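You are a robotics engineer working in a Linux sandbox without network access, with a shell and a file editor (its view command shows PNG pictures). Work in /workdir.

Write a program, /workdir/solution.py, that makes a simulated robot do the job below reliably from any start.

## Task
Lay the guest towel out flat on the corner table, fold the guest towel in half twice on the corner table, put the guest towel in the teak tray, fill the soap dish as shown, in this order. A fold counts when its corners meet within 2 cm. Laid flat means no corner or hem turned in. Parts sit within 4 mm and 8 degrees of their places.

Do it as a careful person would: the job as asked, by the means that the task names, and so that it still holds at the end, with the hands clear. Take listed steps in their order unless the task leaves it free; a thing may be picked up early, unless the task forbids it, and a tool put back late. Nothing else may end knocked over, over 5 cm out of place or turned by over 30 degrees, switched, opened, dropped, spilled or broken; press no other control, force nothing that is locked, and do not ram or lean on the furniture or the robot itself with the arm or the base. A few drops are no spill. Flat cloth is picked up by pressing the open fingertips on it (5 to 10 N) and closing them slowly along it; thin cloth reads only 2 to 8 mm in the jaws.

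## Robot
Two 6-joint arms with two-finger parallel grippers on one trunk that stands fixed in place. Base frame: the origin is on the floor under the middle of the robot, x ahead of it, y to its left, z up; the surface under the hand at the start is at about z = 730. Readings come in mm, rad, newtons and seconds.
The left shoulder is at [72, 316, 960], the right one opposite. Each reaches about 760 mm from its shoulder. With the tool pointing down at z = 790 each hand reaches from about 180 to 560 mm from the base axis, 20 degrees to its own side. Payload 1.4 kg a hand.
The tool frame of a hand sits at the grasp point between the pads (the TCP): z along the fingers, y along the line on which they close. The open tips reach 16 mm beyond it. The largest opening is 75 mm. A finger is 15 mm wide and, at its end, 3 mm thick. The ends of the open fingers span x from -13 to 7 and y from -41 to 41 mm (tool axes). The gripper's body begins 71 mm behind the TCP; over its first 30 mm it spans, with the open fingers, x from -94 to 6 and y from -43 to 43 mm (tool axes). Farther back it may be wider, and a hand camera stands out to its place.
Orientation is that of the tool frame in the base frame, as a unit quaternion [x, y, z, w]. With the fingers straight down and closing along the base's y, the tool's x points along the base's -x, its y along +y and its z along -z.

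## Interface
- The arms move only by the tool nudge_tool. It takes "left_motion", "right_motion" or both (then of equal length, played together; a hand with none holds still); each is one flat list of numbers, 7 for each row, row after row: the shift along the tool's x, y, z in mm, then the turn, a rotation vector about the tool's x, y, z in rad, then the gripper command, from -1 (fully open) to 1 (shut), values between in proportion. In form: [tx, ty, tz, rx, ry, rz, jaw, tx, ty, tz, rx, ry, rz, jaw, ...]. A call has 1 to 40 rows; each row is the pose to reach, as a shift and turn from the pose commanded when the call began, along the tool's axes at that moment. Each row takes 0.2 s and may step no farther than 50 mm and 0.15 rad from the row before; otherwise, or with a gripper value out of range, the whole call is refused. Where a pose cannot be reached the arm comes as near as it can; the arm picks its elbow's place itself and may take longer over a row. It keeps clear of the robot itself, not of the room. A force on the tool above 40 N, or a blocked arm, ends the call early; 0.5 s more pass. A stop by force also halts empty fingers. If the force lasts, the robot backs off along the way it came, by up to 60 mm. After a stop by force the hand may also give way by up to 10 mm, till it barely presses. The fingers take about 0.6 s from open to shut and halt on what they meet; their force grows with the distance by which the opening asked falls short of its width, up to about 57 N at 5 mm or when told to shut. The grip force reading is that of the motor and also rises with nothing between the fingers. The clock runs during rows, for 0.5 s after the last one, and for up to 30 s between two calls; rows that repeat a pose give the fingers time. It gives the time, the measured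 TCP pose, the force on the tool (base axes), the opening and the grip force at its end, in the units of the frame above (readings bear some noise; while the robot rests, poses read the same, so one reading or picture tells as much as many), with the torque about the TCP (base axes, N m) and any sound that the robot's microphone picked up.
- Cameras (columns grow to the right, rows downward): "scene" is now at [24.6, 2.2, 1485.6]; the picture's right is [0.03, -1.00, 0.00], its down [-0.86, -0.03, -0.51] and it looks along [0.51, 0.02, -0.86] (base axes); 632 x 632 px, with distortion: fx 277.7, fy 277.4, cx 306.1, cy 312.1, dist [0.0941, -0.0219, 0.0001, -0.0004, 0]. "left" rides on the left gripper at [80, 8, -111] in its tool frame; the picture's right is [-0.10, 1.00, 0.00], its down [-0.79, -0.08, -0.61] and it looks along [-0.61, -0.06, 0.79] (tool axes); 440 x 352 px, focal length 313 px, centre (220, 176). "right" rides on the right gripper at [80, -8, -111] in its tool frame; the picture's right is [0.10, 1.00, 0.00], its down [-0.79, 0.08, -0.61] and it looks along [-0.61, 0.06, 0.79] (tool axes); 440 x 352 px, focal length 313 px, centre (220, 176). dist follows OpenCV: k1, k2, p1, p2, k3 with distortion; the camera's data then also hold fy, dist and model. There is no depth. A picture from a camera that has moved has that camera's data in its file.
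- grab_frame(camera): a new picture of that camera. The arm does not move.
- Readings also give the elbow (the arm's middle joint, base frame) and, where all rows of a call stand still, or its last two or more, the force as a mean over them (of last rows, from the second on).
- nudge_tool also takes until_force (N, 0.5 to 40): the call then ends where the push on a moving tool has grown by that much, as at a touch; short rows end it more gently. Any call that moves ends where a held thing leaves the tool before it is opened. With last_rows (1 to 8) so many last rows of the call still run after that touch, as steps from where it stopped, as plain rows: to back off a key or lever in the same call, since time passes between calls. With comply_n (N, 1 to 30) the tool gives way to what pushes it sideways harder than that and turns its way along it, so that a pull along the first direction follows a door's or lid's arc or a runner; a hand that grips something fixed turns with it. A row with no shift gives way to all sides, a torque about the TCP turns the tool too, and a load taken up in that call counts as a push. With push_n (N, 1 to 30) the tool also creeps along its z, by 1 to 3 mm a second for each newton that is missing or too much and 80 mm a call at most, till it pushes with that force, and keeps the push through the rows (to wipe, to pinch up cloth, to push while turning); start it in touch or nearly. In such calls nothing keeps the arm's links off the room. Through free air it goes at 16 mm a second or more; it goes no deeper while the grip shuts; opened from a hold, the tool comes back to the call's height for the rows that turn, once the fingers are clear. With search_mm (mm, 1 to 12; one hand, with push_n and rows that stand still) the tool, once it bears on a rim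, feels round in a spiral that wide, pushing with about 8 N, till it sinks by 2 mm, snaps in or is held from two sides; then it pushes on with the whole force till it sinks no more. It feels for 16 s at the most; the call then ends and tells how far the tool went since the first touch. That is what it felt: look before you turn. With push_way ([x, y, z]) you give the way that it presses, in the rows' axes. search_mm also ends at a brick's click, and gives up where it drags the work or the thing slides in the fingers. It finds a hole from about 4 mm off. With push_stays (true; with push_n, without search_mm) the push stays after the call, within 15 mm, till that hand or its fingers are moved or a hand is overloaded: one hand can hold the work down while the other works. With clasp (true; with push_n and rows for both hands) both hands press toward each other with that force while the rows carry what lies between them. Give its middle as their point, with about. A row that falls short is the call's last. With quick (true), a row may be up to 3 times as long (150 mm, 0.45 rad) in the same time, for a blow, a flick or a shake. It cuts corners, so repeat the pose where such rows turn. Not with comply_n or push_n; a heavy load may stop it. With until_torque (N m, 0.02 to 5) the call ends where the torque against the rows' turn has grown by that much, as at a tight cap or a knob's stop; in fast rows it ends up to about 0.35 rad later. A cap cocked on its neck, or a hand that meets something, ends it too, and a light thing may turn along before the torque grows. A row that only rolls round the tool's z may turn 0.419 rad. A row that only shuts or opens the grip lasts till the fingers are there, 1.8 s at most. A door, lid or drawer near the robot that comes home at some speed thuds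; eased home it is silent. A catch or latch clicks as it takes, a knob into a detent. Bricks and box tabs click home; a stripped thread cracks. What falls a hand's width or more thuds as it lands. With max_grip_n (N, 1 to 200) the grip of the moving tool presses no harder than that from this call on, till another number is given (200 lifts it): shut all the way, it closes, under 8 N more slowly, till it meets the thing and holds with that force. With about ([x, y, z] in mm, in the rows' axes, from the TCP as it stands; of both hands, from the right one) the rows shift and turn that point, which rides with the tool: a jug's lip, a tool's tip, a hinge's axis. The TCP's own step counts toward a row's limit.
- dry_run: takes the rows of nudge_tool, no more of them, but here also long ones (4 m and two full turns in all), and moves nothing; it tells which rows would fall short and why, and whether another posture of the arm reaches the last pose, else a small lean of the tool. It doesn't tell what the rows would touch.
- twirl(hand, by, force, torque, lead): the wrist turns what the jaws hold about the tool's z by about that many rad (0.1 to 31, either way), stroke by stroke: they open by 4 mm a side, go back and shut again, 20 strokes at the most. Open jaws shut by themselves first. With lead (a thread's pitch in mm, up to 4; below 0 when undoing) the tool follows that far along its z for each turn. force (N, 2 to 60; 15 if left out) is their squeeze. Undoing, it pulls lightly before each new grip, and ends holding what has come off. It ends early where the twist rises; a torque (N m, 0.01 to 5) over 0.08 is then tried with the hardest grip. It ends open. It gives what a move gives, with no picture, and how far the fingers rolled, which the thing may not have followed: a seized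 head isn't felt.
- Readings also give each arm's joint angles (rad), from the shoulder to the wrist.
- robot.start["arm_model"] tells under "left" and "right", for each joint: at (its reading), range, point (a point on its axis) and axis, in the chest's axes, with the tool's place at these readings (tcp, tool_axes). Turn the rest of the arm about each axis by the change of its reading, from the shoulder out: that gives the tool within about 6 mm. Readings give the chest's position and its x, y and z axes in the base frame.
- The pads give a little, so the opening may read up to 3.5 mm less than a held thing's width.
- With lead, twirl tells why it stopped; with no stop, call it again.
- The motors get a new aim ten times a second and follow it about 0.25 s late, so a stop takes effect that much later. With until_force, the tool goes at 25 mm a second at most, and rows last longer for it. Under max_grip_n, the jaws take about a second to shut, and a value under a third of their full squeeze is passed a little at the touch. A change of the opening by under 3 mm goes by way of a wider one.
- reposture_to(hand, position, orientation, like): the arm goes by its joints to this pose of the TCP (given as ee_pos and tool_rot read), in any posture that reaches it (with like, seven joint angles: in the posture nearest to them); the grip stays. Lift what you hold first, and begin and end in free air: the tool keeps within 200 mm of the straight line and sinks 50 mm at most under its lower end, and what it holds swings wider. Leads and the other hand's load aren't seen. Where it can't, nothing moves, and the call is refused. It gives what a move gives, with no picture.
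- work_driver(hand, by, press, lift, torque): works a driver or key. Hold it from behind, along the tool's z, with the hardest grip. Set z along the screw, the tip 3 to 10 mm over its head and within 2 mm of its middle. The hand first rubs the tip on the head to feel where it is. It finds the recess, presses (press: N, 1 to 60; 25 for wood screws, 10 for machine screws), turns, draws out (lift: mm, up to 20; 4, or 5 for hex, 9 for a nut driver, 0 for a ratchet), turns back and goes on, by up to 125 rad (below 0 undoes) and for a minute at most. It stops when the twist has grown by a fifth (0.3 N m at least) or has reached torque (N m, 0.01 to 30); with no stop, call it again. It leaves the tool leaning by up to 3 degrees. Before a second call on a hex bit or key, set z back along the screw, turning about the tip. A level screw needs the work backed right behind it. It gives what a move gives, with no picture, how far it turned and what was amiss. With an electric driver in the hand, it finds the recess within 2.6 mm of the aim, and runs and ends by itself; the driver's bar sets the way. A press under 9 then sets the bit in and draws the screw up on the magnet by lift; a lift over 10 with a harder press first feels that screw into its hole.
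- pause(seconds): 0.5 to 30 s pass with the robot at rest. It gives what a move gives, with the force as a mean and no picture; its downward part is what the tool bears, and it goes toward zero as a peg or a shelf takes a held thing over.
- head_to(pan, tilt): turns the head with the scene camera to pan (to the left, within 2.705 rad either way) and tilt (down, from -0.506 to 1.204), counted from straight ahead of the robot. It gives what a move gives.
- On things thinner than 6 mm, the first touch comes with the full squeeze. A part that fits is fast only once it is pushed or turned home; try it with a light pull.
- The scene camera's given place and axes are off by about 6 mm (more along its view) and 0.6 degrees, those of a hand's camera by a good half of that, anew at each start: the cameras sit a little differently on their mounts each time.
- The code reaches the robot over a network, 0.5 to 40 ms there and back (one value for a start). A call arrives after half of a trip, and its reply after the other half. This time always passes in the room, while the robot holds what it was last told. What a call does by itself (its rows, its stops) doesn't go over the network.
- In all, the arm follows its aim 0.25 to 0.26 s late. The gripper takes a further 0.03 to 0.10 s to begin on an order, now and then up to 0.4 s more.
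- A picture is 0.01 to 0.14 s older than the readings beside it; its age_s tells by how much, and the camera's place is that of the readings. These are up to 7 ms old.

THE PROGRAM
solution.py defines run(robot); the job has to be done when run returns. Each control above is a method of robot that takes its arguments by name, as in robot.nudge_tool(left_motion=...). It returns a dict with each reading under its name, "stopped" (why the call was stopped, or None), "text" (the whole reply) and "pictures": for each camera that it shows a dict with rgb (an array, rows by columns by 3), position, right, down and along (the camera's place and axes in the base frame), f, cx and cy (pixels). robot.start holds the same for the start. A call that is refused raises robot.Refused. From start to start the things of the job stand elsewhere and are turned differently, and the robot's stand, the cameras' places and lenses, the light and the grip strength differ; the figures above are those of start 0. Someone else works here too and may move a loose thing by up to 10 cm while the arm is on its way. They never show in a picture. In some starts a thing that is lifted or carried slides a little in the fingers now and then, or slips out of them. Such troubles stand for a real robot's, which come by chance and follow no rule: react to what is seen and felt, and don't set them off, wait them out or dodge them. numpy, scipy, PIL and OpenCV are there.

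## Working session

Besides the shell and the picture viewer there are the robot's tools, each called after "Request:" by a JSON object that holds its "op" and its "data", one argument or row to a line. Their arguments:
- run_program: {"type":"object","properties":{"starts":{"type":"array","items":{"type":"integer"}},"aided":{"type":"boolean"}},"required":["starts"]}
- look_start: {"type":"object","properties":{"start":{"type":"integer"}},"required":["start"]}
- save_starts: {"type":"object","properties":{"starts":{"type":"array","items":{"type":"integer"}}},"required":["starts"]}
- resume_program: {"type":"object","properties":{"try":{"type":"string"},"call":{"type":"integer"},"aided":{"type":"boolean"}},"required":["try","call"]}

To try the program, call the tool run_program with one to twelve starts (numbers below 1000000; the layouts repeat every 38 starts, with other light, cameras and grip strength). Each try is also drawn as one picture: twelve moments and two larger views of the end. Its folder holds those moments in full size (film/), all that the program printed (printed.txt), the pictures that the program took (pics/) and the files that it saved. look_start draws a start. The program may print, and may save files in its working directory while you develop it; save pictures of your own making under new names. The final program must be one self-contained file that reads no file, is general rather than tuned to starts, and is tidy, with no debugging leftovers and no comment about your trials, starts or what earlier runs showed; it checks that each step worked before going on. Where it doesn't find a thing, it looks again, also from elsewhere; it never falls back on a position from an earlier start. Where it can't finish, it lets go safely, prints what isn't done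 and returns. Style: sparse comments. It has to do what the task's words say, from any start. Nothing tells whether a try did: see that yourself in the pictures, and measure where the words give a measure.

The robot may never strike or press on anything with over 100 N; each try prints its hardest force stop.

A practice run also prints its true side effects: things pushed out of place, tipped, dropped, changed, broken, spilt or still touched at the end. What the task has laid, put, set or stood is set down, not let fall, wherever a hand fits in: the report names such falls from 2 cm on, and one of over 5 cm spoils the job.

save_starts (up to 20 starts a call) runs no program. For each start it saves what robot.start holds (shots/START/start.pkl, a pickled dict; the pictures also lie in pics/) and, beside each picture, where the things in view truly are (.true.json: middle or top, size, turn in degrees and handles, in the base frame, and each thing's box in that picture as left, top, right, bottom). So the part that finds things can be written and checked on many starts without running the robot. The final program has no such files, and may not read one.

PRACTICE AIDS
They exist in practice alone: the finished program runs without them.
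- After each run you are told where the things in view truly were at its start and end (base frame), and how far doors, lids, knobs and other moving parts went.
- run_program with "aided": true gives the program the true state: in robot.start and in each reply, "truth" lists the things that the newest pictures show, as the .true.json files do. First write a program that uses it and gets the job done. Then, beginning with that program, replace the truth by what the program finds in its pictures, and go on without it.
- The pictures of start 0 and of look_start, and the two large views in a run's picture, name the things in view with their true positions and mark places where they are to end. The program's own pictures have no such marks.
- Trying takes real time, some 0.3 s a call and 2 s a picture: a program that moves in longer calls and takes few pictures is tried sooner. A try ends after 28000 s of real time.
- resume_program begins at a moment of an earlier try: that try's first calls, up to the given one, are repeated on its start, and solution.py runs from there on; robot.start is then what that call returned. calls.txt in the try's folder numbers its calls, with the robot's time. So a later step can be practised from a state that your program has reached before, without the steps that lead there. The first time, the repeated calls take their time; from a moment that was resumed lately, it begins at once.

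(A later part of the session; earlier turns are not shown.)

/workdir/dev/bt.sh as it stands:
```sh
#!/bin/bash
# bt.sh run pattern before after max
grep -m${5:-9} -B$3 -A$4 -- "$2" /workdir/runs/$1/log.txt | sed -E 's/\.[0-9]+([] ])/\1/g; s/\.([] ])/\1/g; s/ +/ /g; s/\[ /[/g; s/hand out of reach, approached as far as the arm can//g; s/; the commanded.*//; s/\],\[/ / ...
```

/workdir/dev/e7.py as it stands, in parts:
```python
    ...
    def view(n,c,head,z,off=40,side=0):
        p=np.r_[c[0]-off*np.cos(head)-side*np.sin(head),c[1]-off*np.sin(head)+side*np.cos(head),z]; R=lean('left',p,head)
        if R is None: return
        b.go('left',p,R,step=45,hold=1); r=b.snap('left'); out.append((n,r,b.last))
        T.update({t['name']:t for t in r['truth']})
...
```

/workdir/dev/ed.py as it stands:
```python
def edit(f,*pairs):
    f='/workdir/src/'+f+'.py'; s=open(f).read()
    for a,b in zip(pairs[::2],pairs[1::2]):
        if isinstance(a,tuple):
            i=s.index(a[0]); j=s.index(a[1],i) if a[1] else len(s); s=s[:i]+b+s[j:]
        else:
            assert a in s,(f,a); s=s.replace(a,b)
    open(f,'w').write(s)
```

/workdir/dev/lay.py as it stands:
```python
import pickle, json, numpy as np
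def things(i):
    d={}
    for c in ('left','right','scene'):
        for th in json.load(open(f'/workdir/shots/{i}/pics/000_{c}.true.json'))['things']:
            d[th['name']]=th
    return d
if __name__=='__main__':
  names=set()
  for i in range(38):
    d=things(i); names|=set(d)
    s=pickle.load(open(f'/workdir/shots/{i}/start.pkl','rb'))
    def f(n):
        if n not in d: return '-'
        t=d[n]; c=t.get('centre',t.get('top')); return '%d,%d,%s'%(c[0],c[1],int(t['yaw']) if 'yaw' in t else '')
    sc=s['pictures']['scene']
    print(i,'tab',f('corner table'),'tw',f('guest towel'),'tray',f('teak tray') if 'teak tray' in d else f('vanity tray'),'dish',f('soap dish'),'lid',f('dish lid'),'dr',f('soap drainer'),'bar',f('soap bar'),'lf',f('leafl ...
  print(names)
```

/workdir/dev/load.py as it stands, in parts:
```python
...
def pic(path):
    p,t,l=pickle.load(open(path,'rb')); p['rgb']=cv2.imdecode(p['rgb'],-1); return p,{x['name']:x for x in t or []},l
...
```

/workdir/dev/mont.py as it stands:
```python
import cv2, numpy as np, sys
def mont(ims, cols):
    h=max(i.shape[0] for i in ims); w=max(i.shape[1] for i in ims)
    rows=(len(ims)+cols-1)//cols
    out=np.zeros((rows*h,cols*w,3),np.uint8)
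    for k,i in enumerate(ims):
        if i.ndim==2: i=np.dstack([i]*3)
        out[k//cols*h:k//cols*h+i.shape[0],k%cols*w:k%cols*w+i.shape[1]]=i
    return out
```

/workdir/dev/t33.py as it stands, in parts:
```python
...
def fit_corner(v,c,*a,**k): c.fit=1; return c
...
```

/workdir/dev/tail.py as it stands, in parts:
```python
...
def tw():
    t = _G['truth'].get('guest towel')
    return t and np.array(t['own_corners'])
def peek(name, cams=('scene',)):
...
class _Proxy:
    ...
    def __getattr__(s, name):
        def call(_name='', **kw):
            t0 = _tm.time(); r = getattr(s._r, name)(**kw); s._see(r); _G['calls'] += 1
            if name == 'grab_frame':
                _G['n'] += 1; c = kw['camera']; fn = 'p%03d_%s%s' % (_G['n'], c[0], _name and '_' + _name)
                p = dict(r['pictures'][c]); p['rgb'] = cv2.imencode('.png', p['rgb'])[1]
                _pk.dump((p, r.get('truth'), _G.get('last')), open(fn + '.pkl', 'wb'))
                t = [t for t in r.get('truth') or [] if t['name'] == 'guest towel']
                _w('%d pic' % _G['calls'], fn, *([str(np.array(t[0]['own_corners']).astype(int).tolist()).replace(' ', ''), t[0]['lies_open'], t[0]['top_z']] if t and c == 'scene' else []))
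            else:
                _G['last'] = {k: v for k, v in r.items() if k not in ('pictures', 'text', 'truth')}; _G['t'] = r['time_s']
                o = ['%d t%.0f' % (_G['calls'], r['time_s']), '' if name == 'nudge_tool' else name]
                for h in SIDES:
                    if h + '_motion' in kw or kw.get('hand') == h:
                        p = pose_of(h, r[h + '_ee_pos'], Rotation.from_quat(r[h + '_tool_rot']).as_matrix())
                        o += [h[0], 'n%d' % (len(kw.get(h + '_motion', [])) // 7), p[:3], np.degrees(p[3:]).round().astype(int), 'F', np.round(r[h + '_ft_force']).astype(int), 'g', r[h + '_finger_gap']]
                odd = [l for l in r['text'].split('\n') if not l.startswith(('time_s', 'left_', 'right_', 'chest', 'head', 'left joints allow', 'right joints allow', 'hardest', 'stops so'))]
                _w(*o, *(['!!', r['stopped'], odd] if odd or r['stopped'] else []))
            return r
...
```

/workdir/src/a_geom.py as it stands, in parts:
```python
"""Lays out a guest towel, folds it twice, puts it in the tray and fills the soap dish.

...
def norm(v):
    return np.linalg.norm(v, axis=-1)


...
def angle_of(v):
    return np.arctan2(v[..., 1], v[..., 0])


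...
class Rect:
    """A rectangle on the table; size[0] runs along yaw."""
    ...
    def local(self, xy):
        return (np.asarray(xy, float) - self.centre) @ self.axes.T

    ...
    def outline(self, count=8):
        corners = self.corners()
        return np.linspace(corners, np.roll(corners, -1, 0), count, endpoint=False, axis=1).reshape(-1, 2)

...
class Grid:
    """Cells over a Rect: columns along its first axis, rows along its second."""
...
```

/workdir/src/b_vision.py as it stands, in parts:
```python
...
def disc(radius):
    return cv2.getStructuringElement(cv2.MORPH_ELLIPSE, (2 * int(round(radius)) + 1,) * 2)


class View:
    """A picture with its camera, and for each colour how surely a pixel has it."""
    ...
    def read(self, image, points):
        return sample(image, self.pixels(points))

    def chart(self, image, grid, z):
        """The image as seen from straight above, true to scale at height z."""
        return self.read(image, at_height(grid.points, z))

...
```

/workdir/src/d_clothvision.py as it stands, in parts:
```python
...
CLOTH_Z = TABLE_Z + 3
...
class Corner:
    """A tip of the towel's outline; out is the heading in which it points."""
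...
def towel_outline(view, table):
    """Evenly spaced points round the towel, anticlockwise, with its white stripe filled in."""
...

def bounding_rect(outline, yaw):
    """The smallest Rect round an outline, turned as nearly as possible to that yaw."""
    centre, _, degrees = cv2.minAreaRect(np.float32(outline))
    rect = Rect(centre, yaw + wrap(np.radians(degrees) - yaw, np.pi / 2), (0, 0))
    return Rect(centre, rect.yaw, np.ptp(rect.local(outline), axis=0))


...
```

View /workdir/v/s.png

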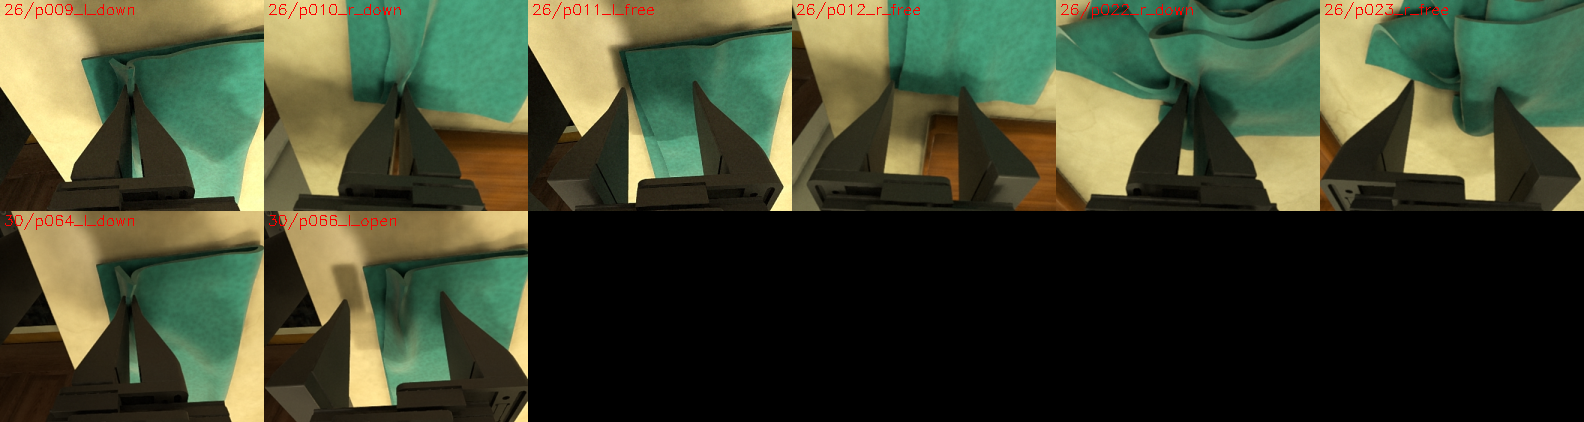

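```bash
cd /workdir; sed -n '1198,1282p' runs/057_start26/solution.py | grep -vE '^\s*$|"""' | cut -c1-165 | sed -n '1,12p;22,42p;52,70p'; dev/bt.sh 057_start26 'p009_l_down' 4 8 1 150; ls runs/063*/*.pkl | head -12 | xargs -n1 basename | tr '\n' ' '; dev/bt.sh $(basename runs/063*) '# hem' 0 8 1 150
```

```text
        note('hold', self.cost, edge.centre, self.flanks, self.turns)  #D
    def _plan(self, sense):
        edge, turns = self.edge, np.array([1, -1]) * np.pi / 2
        flanks = {side: sense * SIGNS[side] for side in SIDES}
        spots = {side: self._pinch_point(corner_at(edge, flanks[side])) for side in SIDES}
        poses, cost = self.arms.pair({side: at_height(spots[side], self.z) for side in SIDES},
                                     {side: edge.yaw + turns for side in SIDES}, True)
        return (cost, flanks, {side: edge.local(spots[side]) for side in SIDES},
                {side: poses[side][3] - edge.yaw for side in SIDES})
    def _pinch_point(self, corner):
        return pinch_point(corner, self.edge.yaw + np.pi / 2, self.margin, self.opening) - 8 * np.sign(self.edge.local(corner.tip)[1]) * self.edge.axes[1]
    def poses(self, edge, height, last=None, apart=0):
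        return poses[-1]
    def take(self):
        towel, edge = self.towel, self.edge
        corners = {side: fit_corner(towel.view, corner_at(edge, self.flanks[side]), 24, self.z) for side in SIDES}
        self.arms.travel({side: np.append(pose, self.opening) for side, pose in self.poses(edge, 70, apart=50).items()})
        self.follow([(edge, 32)], speed=25, rest=1)
        views = {side: towel.bench.look(side) for side in SIDES}
        seen = {side: fit_corner(views[side], corners[side], 36, self.z) for side in SIDES}
        note('take', *[(seen[s].tip - corners[s].tip, int(100 * seen[s].fit)) for s in SIDES])  #D
        if min(corner.fit for corner in seen.values()) < 0.15:
            raise Trouble("the towel's corner is not where it was")
        self.spots = {side: edge.local(self._pinch_point(seen[side])) for side in SIDES}
        for side, met in towel.press(self.poses(edge, 0, self.arms.aim), 3).items():
            tip = fit_corner(views[side], seen[side], 12, met[2]).tip
            self.spots[side] = edge.local(corner_at(edge, self.flanks[side]).tip + met[:2] - tip)
            self.offsets[side] = at_height(tip - corners[side].tip, met[2] - self.z)
        note('spots', self.spots, self.offsets)  #D
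        towel.gather(SIDES)
    def set_down(self, edge):
        self.arms.settle(self.follow([(edge, 6)], speed=15, rest=1), 2, 2)
        self.towel.check_hold(SIDES)
    hanging = length / 2 + upper - hold.opening / 2
    hold.follow([(edge.moved(-0.15 * hanging), 0.35 * hanging)], speed=25)
    for _ in range(3):
        hold.follow([(edge.moved(-0.1 * hanging), 0.8 * hanging), (edge.moved(30), hanging + 22)], speed=25, rest=3)
        pp('up')  #D
        stops = [(0.25 * hanging, 0.87 * hanging), (0.6 * hanging, 0.58 * hanging), (0.65 * hanging, 0.8 * upper)]
        hold.follow([(edge.moved(-back), height) for back, height in stops], speed=20, rest=1)
        towel.check_hold(SIDES)
        view = towel.bench.look()
        pp('trail', 0)  #D
        hem = fit_hem(view, edge, hold.z)
        shown = [view.read(cloth_evidence(view), at_height(hem.world((-12, flank * (hem.size[1] / 2 - 14))), hold.z)) for flank in (1, -1)]
        note('hem', edge.local(hem.centre), np.degrees(hem.yaw - edge.yaw), shown)  #D
        if min(shown) > -0.4:
            break
    for side, flank in hold.flanks.items():
        lower = fit_corner(view, corner_at(hem, flank), 9, hold.z)
        note('lower', lower.tip - corner_at(hem, flank).tip, int(100 * lower.fit))  #D
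        hold.offsets[side] += at_height((lower.tip - corner_at(hem, flank).tip) * (lower.fit > 0.5), layers * LAYER)
108 t193 l n9 [326 103 792] [-91 3 -1] F [2 -1 1] g 3 r n9 [335 -325 793] [-91 -4 0] F [2 0 -1] g 3.9
109 t194 l n4 [303 103 763] [-91 3 -2] F [1 0 0] g 3 r n4 [314 -325 761] [-91 -3 0] F [0 0 1] g 3.9
110 t195 l n1 [302 104 762] [-91 3 -1] F [1 1 0] g 3 r n1 [308 -326 757] [-91 -4 0] F [-1 0 2] g 3.9
111 pic p008_s_down [[298,139,737 295,-350,739 272,-352,734 275,142,733]] 0 757.0
112 pic p009_l_down
113 pic p010_r_down
114 t203 l n10 [298 106 757] [-91 3 -1] F [-1 2 2] g 52 r n10 [305 -326 752 ] [-91 -4 0] F [1 0 0] g 52.0
115 t204 l n2 [299 107 784] [-91 3 -1] F [2 -3 -4] g 52 r n2 [303 -326 780] [-91 -4 0] F [0 1 -2] g 52.2
116 pic p011_l_free
117 pic p012_r_free
118 t205 l n1 [300 105 792] [-91 2 -1] F [-1 0 -2] g 52 r n1 [308 -327 791] [-91 -4 0] F [4 -2 -3] g 52.2
119 t206 l n2 [301 153 844] [-91 2 -1] F [0 -1 -2] g 52 r n2 [307 -376 842] [-91 -4 1] F [1 0 -2] g 52.2
120 t212 l n26 [333 485 1208] [34 72 50] F [0 0 0] g 52 r n26 [382 -369 1208] [-12 80 -18] F [-1 0 -1] g 52.2
keep_down.pkl keep_q.pkl keep_strip.pkl p001_s.pkl p002_s.pkl p003_l.pkl p004_r.pkl p005_l_press.pkl p006_r_press.pkl p007_s.pkl p008_s.pkl p009_s.pkl # hem [-9 1] 0 {'left': array([303.1, 252]), 'right': array([296.6, -248])}
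118 t205 l n12 [332 225 766] [-91 3 3] F [2 0 3] g 3 r n12 [316 -222 760] [90 0 0] F [1 0 1] g 4.1
119 t206 l n1 [325 229 764] [-91 3 4] F [-1 0 3] g 3 r n1 [314 -222 758] [89 -1 0] F [-1 0 2] g 4.1
120 t207 l n1 [324 229 763 ] [-91 2 3] F [-2 0 5] g 3 r n1 [314 -223 758] [89 -1 0] F [1 0 1] g 4.1
121 t210 l n9 [314 231 758] [-90 0 4] F [0 0 5] g 51 r n9 [310 -225 754] [89 -1 -1] F [1 0 1] g 51.9
122 t211 l n2 [312 233 786] [-91 0 4] F [0 0 -2] g 51 r n2 [309 -225 782] [89 -1 -1] F [0 0 -1] g 51.9
123 t217 l n27 [333 487 1206] [34 69 52] F [0 -1 -1] g 51 r n27 [390 -299 1208 ] [0 85 0] F [0 1 0] g 51.9
124 pic p008_s [[344,245,739 285,-242,743 285,-245,733 309,250,736]] 0 757.0
# outline [374 1] -2 [156 505] dent 22.11
```

```bash
cd /workdir; python3 - <<'E'
exec(open('dev/ed.py').read())
edit('d_clothvision','def bounding_rect','''def stripe_slant(view, site):
    """Positive if the white stripe runs to the left as it runs away from the robot."""
    peaks = []
    for slant in (0.55, -0.55):
        teal = view.chart(view.colours["teal"], Grid(Rect(site.centre, site.yaw + slant, (400, 300)), 2.0), CLOTH_Z)
        peaks.append(cv2.blur(cv2.morphologyEx(teal, cv2.MORPH_BLACKHAT, disc(9)), (45, 3)).max())
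    return peaks[0] - peaks[1]


def bounding_rect''')
E
cd dev; cat > t38.py <<'E'
exec(open('load.py').read())
F=[]
for d in sorted(glob.glob('../runs/066_*')+glob.glob('../runs/049_*')):
    L=[l for l in open(d+'/log.txt') if re.search(r'pic p\d+_s|^# pinch',l)]; o=[]
    for i,l in enumerate(L):
        if 'diag' in l and i+5<len(L) and 'laid' in L[i+4]:
            p,t,_=pic(d+'/'+L[i+1].split()[2]+'.pkl'); K=np.array(t['guest towel']['own_corners'])
            o.append('%s%+.2f>%s'%(L[i+2].split()[2][0],stripe_slant(View(p),Rect(K.mean(0),0,(300,500))),L[i+5].split()[-2]))
    print(d[-11:],*o)
    last=None
    for l in L:
        w=l.split()
        if w[1]=='pic' and w[2].endswith('_s') and len(w)>4 and float(w[-2])>.9 and w[3]!=last and float(w[-1])<790: last=w[3]; F.append(d+'/'+w[2]+'.pkl')
pickle.dump(F,open('flats.pkl','wb'))
for f in F:
    p,t,_=pic(f); v=View(p); t=t['guest towel']; K=np.array(t['own_corners']); O=towel_outline(v,Rect(K.mean(0),0,(400,700))); box=bounding_rect(O,0)
    S=np.array([(1,1),(1,-1),(-1,-1),(-1,1)]); T=O[(box.local(O)@S.T).argmax(0)]; K=K[norm(T[:,None]-K[:,:2]).argmin(1)]
    W=np.array([fit_corner(v,Corner(q,box.yaw+angle_of(s)),15).tip for q,s in zip(T,S)])
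    sd=lambda Q:(np.array([500,300,500,300])-norm(Q[:,:2]-np.roll(Q[:,:2],-1,0))).round().astype(int)
    if sd(K).max()<45: print(f.split('start')[1][:-6],t['lies_open'],int(t['top_z']-730),*[re.sub(' +',' ',str(x)) for x in (sd(K),sd(W),(((W-T)@box.axes.T*S).sum(1)/1.41).round().astype(int))],int(cv2.contourArea(np.float32(O))/1500),int(norm(box.outline(20)[:,None]-O).min(1).max()))
E
python3 t38.py
```

```text
049_start13 l-0.09>0.98 r-0.73>0.51 l-0.68>0.92 l+0.74>0.53
049_start15 l-0.71>0.97
049_start25 l-0.71>0.92
049_start26 l-0.09>0.95
049_start33 r+0.07>0.95 l+0.72>0.62
/049_start8 l-0.70>0.94 r-0.72>0.53 l-0.72>0.98
066_start12 l+0.13>0.9 r-0.72>0.52 r+0.63>0.94
066_start23 l-0.25>0.92 r-0.74>0.57 l+0.33>0.57 r-0.72>0.56
066_start25 l-0.35>0.89 r-0.73>0.52 l+0.73>0.57 r-0.73>0.52
066_start26 l-0.36>0.85
066_start30 r+0.53>0.93
/066_start4
13/p026 0.98 13 [ 8 22 4 5] [ 9 22 2 3] [6 7 6 6] 93 24
13/p031 0.99 13 [ 7 9 11 4] [9 8 9 0] [6 8 7 6] 93 20
13/p036 0.99 13 [ 7 11 3 5] [ 8 11 1 2] [6 8 5 6] 93 15
13/p041 1.0 13 [7 9 6 3] [ 8 9 4 -1] [6 7 6 7] 94 15
15/p026 0.97 14 [14 23 4 12] [15 24 1 15] [6 7 7 7] 91 18
15/p031 1.0 9 [5 9 6 4] [6 8 7 2] [ 7 10 6 7] 94 13
15/p036 1.0 9 [5 7 1 3] [5 5 1 2] [8 9 7 7] 94 9
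25/p026 0.92 26 [ 8 34 8 25] [ 1 27 -3 24] [7 9 7 7] 89 20
25/p031 0.99 12 [ 4 8 7 12] [-3 -1 1 5] [8 8 7 6] 97 13
25/p036 0.99 13 [ 4 6 3 12] [-3 0 -5 6] [7 8 7 7] 97 11
26/p026 0.95 18 [12 35 6 13] [12 31 6 12] [6 8 7 6] 90 21
26/p031 1.0 9 [ 6 5 8 12] [6 4 7 9] [6 7 6 7] 95 12
33/p034 0.95 21 [14 10 5 32] [ 8 4 -1 32] [10 8 7 7] 90 29
33/p039 1.0 10 [ 3 6 5 16] [-2 1 -2 14] [8 8 8 6] 96 21
33/p044 1.0 12 [ 3 4 4 13] [-2 -2 -1 10] [8 9 8 8] 96 20
33/p049 1.0 11 [ 4 3 7 12] [-2 -1 2 9] [9 9 7 6] 96 19
8/p026 0.94 18 [10 31 4 19] [ 2 25 -5 13] [10 9 6 6] 92 25
8/p031 1.0 12 [ 4 14 7 3] [-5 9 -2 -1] [8 8 6 7] 97 19
8/p036 1.0 14 [ 4 11 2 3] [-5 6 -7 -1] [8 9 7 6] 98 15
8/p041 1.0 11 [5 8 5 3] [-5 2 -5 -2] [8 7 8 6] 98 14
8/p073 0.98 9 [15 17 4 6] [ 7 8 -4 2] [7 9 6 6] 96 17
8/p078 1.0 8 [4 7 5 5] [-6 -2 -3 0] [8 8 7 7] 98 13
8/p083 1.0 8 [4 6 3 4] [-5 -2 -5 -2] [9 8 6 6] 98 8
12/p040 0.96 24 [ 9 28 3 10] [ 6 27 -2 5] [7 7 6 5] 92 19
23/p041 0.96 26 [21 39 4 35] [-1 34 -3 14] [7 8 7 7] 93 35
23/p044 1.0 16 [20 10 7 36] [-2 0 0 13] [ 8 7 10 6] 97 15
25/p030 0.99 15 [ 7 20 7 11] [-3 15 0 5] [8 8 7 7] 96 21
25/p033 1.0 17 [ 7 18 4 8] [-3 14 -6 2] [8 8 8 7] 96 17
25/p036 0.99 14 [ 5 13 6 5] [-6 6 -3 1] [7 9 7 7] 98 16
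26/p030 0.99 16 [ 6 14 5 19] [ 6 10 6 16] [7 8 8 6] 94 16
26/p033 0.98 16 [ 6 9 5 17] [ 6 7 4 14] [7 7 7 6] 94 10
30/p053 0.93 29 [ 8 32 4 21] [ 8 30 2 20] [7 7 6 6] 87 15
30/p056 0.99 7 [5 6 5 9] [ 3 8 3 10] [7 7 5 7] 94 15
30/p059 1.0 7 [5 2 2 5] [ 3 1 -1 6] [7 7 6 7] 95 9
```

```bash
cd /workdir; wc -l src/*; cat src/g_towel.py
```

```text
  169 src/a_geom.py
  196 src/b_vision.py
  238 src/c_motion.py
  118 src/d_clothvision.py
  123 src/d_partvision.py
  167 src/e_bench.py
  233 src/f_parts.py
  242 src/g_towel.py
  139 src/h_fold.py
   28 src/i_main.py
 1653 total
# ---------------------------------------------------------------- handling the towel

SIGNS = {"left": 1, "right": -1}
OTHER = {"left": "right", "right": "left"}
PINCH_OPENING = 52.0
TOUCH_Z = CLOTH_Z + TIP
PRESS = 17.0
PRESS_Z = TOUCH_Z - PRESS
NEAR = -TOWEL_WIDTH / 2
INSET = 25.0


def pinch_point(corner, heading, margin=6, opening=PINCH_OPENING):
    """Where to set the hand so that both fingertips stand just inside a corner."""
    inward = way(corner.out + np.pi + np.array([1, -1]) * (np.pi - corner.spread) / 2)
    depths = margin + opening / 2 * np.abs(inward @ across(way(heading))) + 8 * np.abs(inward @ way(heading))
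    return corner.tip + np.linalg.solve(inward, depths)


def tips_at(xy, stance, above=0):
    """The pose with the fingertips that far above a place on the cloth."""
    return np.append(at_height(xy, CLOTH_Z + above) - TIP * frame(stance)[:, 2], stance[3:6])


def tips_of(pose):
    return pose[:3] + TIP * frame(pose)[:, 2]


def trailing(length, run):
    """Stops (distance gone, height of the fingertips) that lay hanging cloth down with its hem trailing."""
    heights = np.array([1.06, 0.85, 0.55, 0.25, 0]) * length
    return zip(np.array([0, 0.35, 0.72, 0.92, 1]) * length + np.array([0, 0.6, 0.8, 0.9, 1]) * (run - length), heights)


class Towel:
    """Lays the towel out on the site, a Rect whose first axis points away from the robot."""

    def __init__(self, bench, site):
        self.bench, self.arms, self.site = bench, bench.arms, site
        self.turns, self.view = {}, None

    def corners(self):
        view = self.bench.look()
        return find_corners(view, towel_outline(view, self.bench.table))

    def corner_stance(self, side, corner):
        turns = np.arange(-12, 12) * np.pi / 12
        costs = 0.5 * np.abs(wrap(turns, np.pi)) + 0.1 * np.abs(turns)
        return self.arms.stance(side, at_height(corner.tip - 30 * way(corner.out), PRESS_Z), corner.out + turns, costs)

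    def outline(self):
        """Looks at the towel, and gives the Rect round it and the widest gap between the two."""
        self.arms.park()
        self.view = self.bench.look()
        outline = towel_outline(self.view, self.bench.table)
        box = bounding_rect(outline, self.site.yaw)
        dent = norm(box.outline(20)[:, None] - outline).min(1).max()
        note('outline', box.centre, np.degrees(box.yaw), box.size, 'dent', dent)  #D
        return box, dent

    def corner_of(self, box, row, side):
        local = np.array([row, SIGNS[side]])
        return fit_corner(self.view, Corner(box.world(local * box.size / 2), box.yaw + angle_of(local)), 24)

    def press(self, poses, tolerance=4):
        """Sets the fingertips down on the cloth, and gives the points that they met."""
        arms = self.arms
        hover = {side: shifted(pose, z=16) for side, pose in poses.items()}
        arms.move({side: shifted(pose, arms.aim[side][:2] - arms.pose(side)[:2]) for side, pose in hover.items()}, speed=15, rest=1)
        arms.settle(hover, tolerance, 2)
        spots = {side: tips_of(arms.pose(side))[:2] for side in poses}
        arms.move({side: shifted(arms.deeper(side, 9 * arms.give(side)), z=pose[2] - arms.aim[side][2])
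                   for side, pose in poses.items()}, speed=15, rest=1)
        for _ in range(3):
            lacks = {side: 9 - arms.reading[side + "_ft_force"][2] for side in poses}
            deeper = {side: arms.deeper(side, min(lack * arms.give(side), 12)) for side, lack in lacks.items() if lack > 2}
            if deeper:
                arms.move(deeper, speed=6)
        return {side: at_height(spot, tips_of(arms.pose(side))[2]) for side, spot in spots.items()}

    def gather(self, sides):
        """Closes the pressed fingertips along the cloth and lifts the pleat a little."""
        arms = self.arms
        arms.move({side: np.append(arms.deeper(side, -3 * arms.give(side)), SHUT) for side in sides}, speed=12, rest=1)
        arms.move({side: shifted(arms.aim[side], z=arms.pose(side)[2] + 28 - arms.aim[side][2]) for side in sides}, speed=20)
        self.check_hold(sides)

    def pinch(self, side, corner):
        """Pinches a corner, aiming by the hand camera."""
        stance, _ = self.corner_stance(side, corner)
        self.arms.travel({side: np.append(tips_at(pinch_point(corner, stance[3]), stance, 28), PINCH_OPENING)})
        seen = fit_corner(self.bench.look(side), corner, 27)
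        note('pinch', side, corner.tip, 'seen', seen.tip - corner.tip, 'fit %.2f' % seen.fit, np.degrees([seen.out, seen.spread, *stance[3:]]))  #D
        if seen.fit < 0.15:
            raise Trouble("the towel's corner is not where it was")
        outward = self.site.yaw + SIGNS[side] * np.pi / 2
        self.turns[side] = outward + wrap(seen.out - outward) - stance[3]
        self.press({side: tips_at(pinch_point(seen, stance[3]), stance)})
        self.gather([side])

    def check_hold(self, sides):
        if any(self.arms.gap(side) < 1 for side in sides):
            raise Trouble("the towel is not in the fingers")

    def holding(self, side, local, height, out):
        """The pose over a place on the site in which the held corner points out (counted towards its own side)."""
        xy = self.site.world(local)
        ahead = bearing(side, xy)
        heading = self.site.yaw + SIGNS[side] * out - self.turns[side]
        return make_pose(xy, TOUCH_Z + height, np.clip(heading, ahead - 1.8, ahead + 1.8))

    def carry(self, stops, span, out, **options):
        """Moves both hands abreast through (depth on the site, height) stops."""
        self.arms.move({side: [self.holding(side, (depth, SIGNS[side] * span / 2), height, out) for depth, height in stops]
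                        for side in SIDES}, **{"speed": 25, **options})
        self.check_hold(SIDES)

    def stretch(self, depth, height, out, start, limit):
        """Parts the hands until the cloth holds them back; gives the span that it allows."""
        for span in np.arange(start, limit + 1, 25):
            self.carry([(depth, height)], span, out)
            reached = norm(self.arms.pose("left")[:3] - self.arms.pose("right")[:3])
            note('stretch', span, reached)  #D
            if span - reached > 11:
                break
        return reached - 0.5 * (span - reached)

    def release(self, strokes, opening=PINCH_OPENING):
        """Undoes the pinches: the fingertips spread the cloth as they open, and stroke it out."""
        arms = self.arms
        down = {side: arms.deeper(side, 7 + 3 * arms.give(side)) for side in strokes}
        arms.move({side: [down[side], np.append(shifted(down[side], stroke / 2, 2), opening), shifted(down[side], stroke, 4)]
                   for side, stroke in strokes.items()}, speed=10, rest=1)
        arms.move({side: shifted(arms.pose(side), z=30) for side in strokes}, speed=20)

    def draw_tail(self, side):
        """Lets the towel hang from one hand, then trails it so that its lowest corner lies free."""
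        sign = SIGNS[side]
        top = self.site.world((-40, -sign * 130))
        ahead = bearing(side, top)
        start = self.arms.aim[side]
        hanging = make_pose(top, 1330, ahead, 1.5 * way(ahead))
        rising = make_pose((start[:2] + top) / 2, 1080, (start[3] + ahead) / 2, 0.6 * way(ahead))
        self.arms.move({side: [rising, hanging]}, speed=30, rest=3)
        self.check_hold([side])
        peek('hang')  #D
        self.arms.move({side: [self.holding(side, (-40, sign * aside), height, np.pi / 2)
                               for aside, height in ((70, 460), (250, 360), (290, 230))]}, speed=25)
        self.check_hold([side])

    def spread(self):
        """Works from any heap to a hold on both ends of a long edge."""
        arms = self.arms
        arms.park()
        options = [(self.corner_stance(side, corner), side, corner) for corner in self.corners()[:4] for side in SIDES]
        _, first, corner = min(options, key=lambda o: 0.05 * o[0][1] - o[2].quality
                               - 0.03 * SIGNS[o[1]] * np.sin(o[2].out - self.site.yaw))
        self.pinch(first, corner)
        self.draw_tail(first)
        second = OTHER[first]
        self.pinch(second, max(self.corners(), key=lambda c: SIGNS[second] * self.site.local(c.tip)[1] + 60 * c.quality))
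        span = self.stretch(NEAR + 250, 280, np.pi / 2, 480, 580) - 10
        peek('diag')  #D
        self.carry([(NEAR + 270 - gone, max(height, 30)) for gone, height in trailing(220, 260)], span, np.pi / 2)
        arms.move({second: self.holding(second, (NEAR + 5, SIGNS[second] * 230), 8, np.pi / 2)})
        self.release({second: np.zeros(2)})
        arms.park([second])
        expected = self.site.world((NEAR + 220, SIGNS[second] * 130))
        self.pinch(second, min(self.corners(), key=lambda c: norm(c.tip - expected) - 100 * c.quality))

    def lay(self):
        span = self.stretch(NEAR + 30, 320, np.pi / 4, 400, 500)
        self.carry([(NEAR - 35, 315)], span, np.pi / 4, rest=3)
        peek('edge')  #D
        self.carry([(NEAR - 35 + gone, height + 2) for gone, height in trailing(275, 300)], span, np.pi / 4, speed=20)
        peek('laid')  #D
        self.release({side: np.array([16, SIGNS[side] * 20]) @ self.site.axes for side in SIDES})
        peek('free', SIDES)  #D
        self.arms.park()

    def smooth(self, box, row):
        """Strokes the far (row 1) or near (row -1) corners outward."""
        arms, stances = self.arms, {}
        corners = {side: self.corner_of(box, row, side) for side in SIDES}
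        outward = {side: np.array([[row], [SIGNS[side]]]) * box.axes for side in SIDES}
        slack = np.clip(TOWEL_WIDTH - box.size[0], 0, 40)
        pull = np.array([slack + 12 if row > 0 else 3, 22])
        for side, corner in corners.items():
            end = corner.tip + (pull - [18, 32]) @ outward[side]
            stances[side], _ = arms.stance(side, at_height(end, PRESS_Z), corner.out + np.arange(-6, 6) * np.pi / 6, cant=0.6)
        arms.travel({side: np.append(tips_at(corners[side].tip - [18, 32] @ outward[side], stances[side], 28), PINCH_OPENING)
                     for side in SIDES})
        tips = {side: fit_corner(self.bench.look(side), corners[side], 27).tip for side in SIDES}
        arms.grip(SIDES, 4)
        self.press({side: tips_at(tips[side] - [18, 32] @ outward[side], stances[side], 5) for side in SIDES})
        arms.move({side: shifted(arms.aim[side], pull @ outward[side]) for side in SIDES}, speed=8, rest=1)
        arms.move({side: shifted(arms.aim[side], z=60) for side in SIDES}, speed=15)

    def flatten(self, rows=()):
        """Smooths these rows of corners if the towel lies open, and tells whether it then lies flat on its site."""
        for row in (*rows, None):
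            box, dent = self.outline()
            short = (self.site.size - box.size).max()
            if short < 12 and dent < 13:
                return norm(box.centre - self.site.centre) < 85
            if short > 70 or dent > 70 or not row:
                return False
            self.smooth(box, row)

    def make_room(self):
        """Slides the tray and lifts the loose parts off the site."""
        bench = self.bench
        bench.refresh()
        bench.reserved = [self.site, self.outline()[0]]
        if self.site.gap(bench.find("tray")) < CLEARANCE:
            slide_tray(bench, tray_berth(bench, self.site))
        for name in SEATS:
            if name in bench.things and self.site.gap(bench.things[name]) < CLEARANCE:
                part = Part(bench, name)
                persist(part.set_aside, part.put_down, 3)

    def lay_flat(self):
        if not self.flatten():
            self.make_room()
            self.spread()
            self.lay()
            if not self.flatten((1, -1, 1)):
                raise Trouble("the towel does not lie flat")

    def put_down(self):
        """Lowers what the hands hold of the towel on to the site and lets go."""
        goals = {}
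        for side in SIDES:
            xy = self.site.world((0, SIGNS[side] * 130))
            if self.arms.aim[side][6] == SHUT and self.arms.gap(side) > 1:
                goals[side] = make_pose(xy, TOUCH_Z + 40, bearing(side, xy))
        self.arms.park([side for side in SIDES if side not in goals])
        if goals:
            self.arms.travel(goals, speed=25)
        self.arms.grip(SIDES, OPEN)
```

```bash
cd /workdir; cat src/h_fold.py src/i_main.py
```

```text
# ---------------------------------------------------------------- folding

PLEAT = 25.0
DRAG_LEAN = 0.8
TRAY_FLOOR = 6.0


class Folder(Towel):
    """Folds the flat towel and carries it to the tray."""

    def take_edge(self, edge):
        """Pinches both corners of an edge; gives for each hand its stance, its spot on the edge and its offset."""
        arms, spots, stances, offsets = self.arms, {}, {}, {}
        corners = {side: fit_corner(self.view, corner_at(edge, -SIGNS[side]), 24) for side in SIDES}
        insets = {side: np.array([-PLEAT - 6, 21 * SIGNS[side]]) @ edge.axes for side in SIDES}
        for side in SIDES:
            point = at_height(corners[side].tip + insets[side], PRESS_Z)
            stances[side], _ = arms.stance(side, point, edge.yaw + np.array([1, -1]) * np.pi / 2, cant=0)
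        arms.travel({side: np.append(tips_at(corners[side].tip + insets[side], stances[side], 32), PINCH_OPENING) for side in SIDES})
        views = {side: self.bench.look(side) for side in SIDES}
        seen = {side: sure_corner(views[side], corners[side]) for side in SIDES}
        for side, met in self.press({side: tips_at(seen[side].tip + insets[side], stances[side]) for side in SIDES}, 2).items():
            tip = fit_corner(views[side], seen[side], 12, met[2]).tip
            spots[side] = np.array([-PLEAT, (met[:2] - tip) @ edge.axes[1]])
            offsets[side] = at_height(tip - corners[side].tip, met[2] - CLOTH_Z)
        note('spots', spots, offsets)  #D
        self.gather(SIDES)

        def poses(hem, height, tips=None):
            tips = tips or {side: corner_at(hem, -SIGNS[side]).tip for side in SIDES}
            return {side: tips_at(tips[side] + spots[side] @ hem.axes + offsets[side][:2],
                                  stances[side] + make_pose((0, 0), 0, hem.yaw - edge.yaw), height + offsets[side][2]) for side in SIDES}

        return poses

    def follow(self, stops, **options):
        self.arms.move({side: [stop[side] for stop in stops] for side in stops[0]}, **{"speed": 20, **options})
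        self.check_hold(stops[0])

    def fold_lengthwise(self):
        """Lifts the near edge, trails the far half out under it, and sets the corners on the lower ones."""
        box, _ = self.outline()
        keep('flat', w=self)  #D
        edge = edge_of(Rect(box.centre, box.yaw, (TOWEL_WIDTH, TOWEL_LENGTH)), -1)
        poses = self.take_edge(edge)
        self.follow([poses(edge.moved(ahead), height) for ahead, height in ((-35, 85), (-25, 195), (30, 265))], speed=25, rest=3)
        self.follow([poses(edge.moved(ahead), height) for ahead, height in ((-60, 210), (-145, 140), (-158, 95))], rest=1)
        view = self.bench.look()
        hem = fit_hem(view, edge, CLOTH_Z)
        lower = {side: sure_corner(view, corner_at(hem, -SIGNS[side]), 9).tip for side in SIDES}
        note('hem', edge.local(hem.centre), np.degrees(hem.yaw - edge.yaw), lower)  #D
        down = poses(hem, 26, lower)
        self.follow([poses(hem.moved(ahead), height) for ahead, height in ((-100, 95), (-50, 75), (-12, 48))] + [down], rest=1)
        self.arms.settle(down, 2, 2)
        peek('down', SIDES)  #D
        self.arms.grip(SIDES, OPEN, speed=15, rest=1)
        peek('open', SIDES)  #D

    def near_corner(self, view, end, layers):
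        flank = -np.sign(end.axes[1] @ self.site.axes[0])
        return fit_corner(view, corner_at(end, flank), 21, stack_z(layers), 50)

    def take_end(self, end, layers, aside):
        """Pleats one end against a fingertip that stands on the table, so that all layers are held; gives the pose."""
        arms, corner = self.arms, self.near_corner(self.view, end, layers)
        ahead = unit(end.centre - corner.tip) @ end.axes[1] * end.axes[1]
        opening = 2 * PLEAT + 3.5 * layers
        inset = aside * ahead - (opening / 2 - 4) * end.axes[0]
        stance, _ = arms.stance("right", at_height(corner.tip + inset, PRESS_Z), angle_of(ahead), cant=0)
        stance[4:] -= (3 * layers - 1) / opening * end.axes[0]
        arms.travel({"right": np.append(tips_at(corner.tip + inset - 35 * ahead, stance, 25 + LAYER * layers), opening)})
        seen = sure_corner(self.bench.look("right"), corner, z=stack_z(layers))
        note('end', seen.tip - corner.tip, seen.fit)  #D
        pose = tips_at(seen.tip + inset, stance, 1.5 * layers)
        arms.move({"right": shifted(pose, z=30)})
        met = self.press({"right": pose}, 1.5)["right"]
        self.gather(["right"])
        return tips_at(met[:2], stance, met[2] - CLOTH_Z)

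    def fold_across(self):
        """Turns one end of the strip over on to the other."""
        arms, aside = self.arms, 60
        box, _ = self.outline()
        pp('fold1', 0); keep('strip', w=self)  #D
        strip = Rect(box.centre, box.yaw + np.pi / 2, box.size[::-1])
        left_end = make_pose(strip.world((TOWEL_LENGTH / 2, 15)), PRESS_Z, box.yaw)
        sense = self.sense = -1 if arms.slack("right", left_end)[0] > 5 else 1
        start, end = self.take_end(edge_of(strip, -sense), 2, aside), edge_of(strip, sense)

        def over(back, height, lean, nearer=0):
            stance = make_pose((0, 0), 0, start[3] + wrap(end.yaw - strip.yaw, np.pi), -lean * end.axes[0])
            return {"right": tips_at(end.world((33 * lean - 62 - back, sense * (end.size[1] / 2 - aside + nearer))), stance, height)}

        # The layers end level only if the hand leans back as it lets go; the strip is drawn to where it can.
        room = np.clip(205 + strip.gap(self.bench.find("tray")), 0, 300) * (sense > 0)
        drag, lean = next(((drag, lean) for lean in np.arange(DRAG_LEAN, 0, -0.05) for drag in np.linspace(0, room, 30)
                           if arms.slack("right", over(drag + 10, 22, lean)["right"])[0] > 0), (room, 0))
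        note('drag', sense, drag, lean)  #D
        self.follow([{"right": shifted(start, ahead * end.axes[0], height)} for ahead, height in ((60, 90), (75 - drag, 135))], rest=1)
        view = self.bench.look()
        expected = end.moved(-drag)  #D
        end = fit_hem(view, end.moved(20 - drag), stack_z(2))
        corner = self.near_corner(view, end, 2)
        note('end', expected.local(end.centre), np.degrees(end.yaw - expected.yaw), corner.tip)  #D
        self.follow([over(210, 150, 0.5 * lean), over(100, 100, 0.85 * lean), over(45, 60, lean, 28)], rest=1)
        seen = sure_corner(self.bench.look("right"), corner, 42, stack_z(2), 45)
        note('target', seen.tip - corner.tip, seen.fit)  #D
        end.centre += seen.tip - corner_at(end, sense).tip
        self.follow([over(35, 55, lean), over(0, 22, lean)], rest=1)
        arms.settle(over(0, 22, lean), 2, 2)
        peek('down', ['right'])  #D
        arms.move({"right": np.append(shifted(arms.aim["right"], -21 * end.axes[0], 30 * np.sin(lean)), 68)}, speed=12, rest=2)
        arms.move({"right": [shifted(arms.aim["right"], ahead * end.axes[0], rise) for ahead, rise in ((45, 15), (60, 70))]}, speed=15)

    def put_in_tray(self):
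        """Lifts the folded towel by the end with the corners and trails it into the tray."""
        arms, (box, _) = self.arms, self.outline()
        pp('fold2', 0); keep('q', w=self)  #D
        self.bench.refresh()
        tray = self.bench.sight_tray(self.site.yaw + self.sense * np.pi / 3)
        end = edge_of(Rect(box.centre, box.yaw + np.pi / 2, box.size[::-1]), self.sense)
        start = self.take_end(end, 4, 72)
        peek('held', ['right'])  #D
        inward = tray.axes[0]

        def over(back, height):
            xy = tray.centre + (back + 45 - TOWEL_LENGTH / 4) * inward
            heading = min(angle_of(inward) + self.sense * np.pi / 2, bearing("right", xy) + 1.9)
            return {"right": tips_at(xy, make_pose(xy, 0, heading, 0.2 * inward), TRAY_FLOOR + height)}

        lifted = [{"right": shifted(start, -back * end.axes[0], height)} for back, height in ((50, 90), (130, 245))]
        self.follow(lifted + [over(205, 240)], rest=3)
        self.follow([over(205 - gone, height + 16) for gone, height in trailing(185, 205)], speed=15, rest=1)
        peek('down', ['right'])  #D
        arms.move({"right": np.append(shifted(arms.aim["right"], -20 * inward), OPEN)}, speed=12, rest=1)
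        peek('open', ['right'])  #D
        arms.move({"right": shifted(arms.aim["right"], z=50)}, speed=15)


# ---------------------------------------------------------------- the job

def run(robot):
    steps = ["lay the towel flat", "fold it once", "fold it again", "put it in the tray", "put the tray back", "fill the soap dish"]
    bench, done = Bench(robot), 0

    def handle_towel():
        nonlocal done
        for done, step in enumerate((towel.lay_flat, towel.fold_lengthwise, towel.fold_across, towel.put_in_tray)):
            step()

    try:
        bench.survey()
        bench.calibrate("left", "dish")
        bench.calibrate("right", "tray")
        towel = Folder(bench, choose_site(bench))
        persist(handle_towel, towel.put_down, 4)
        towel.outline(); pp('tray', 0); keep('tray', w=towel)  #D
        done += 1
        if bench.tray_home:
            bench.refresh()
            slide_tray(bench, bench.tray_home)
        done += 1
        fill_dish(bench)
    except (Trouble, robot.Refused) as trouble:
        print(f"Stopped, as {trouble}. Not done: {', '.join(steps[done:])}.")
        bench.arms.grip(SIDES, OPEN)
    bench.arms.park()
```

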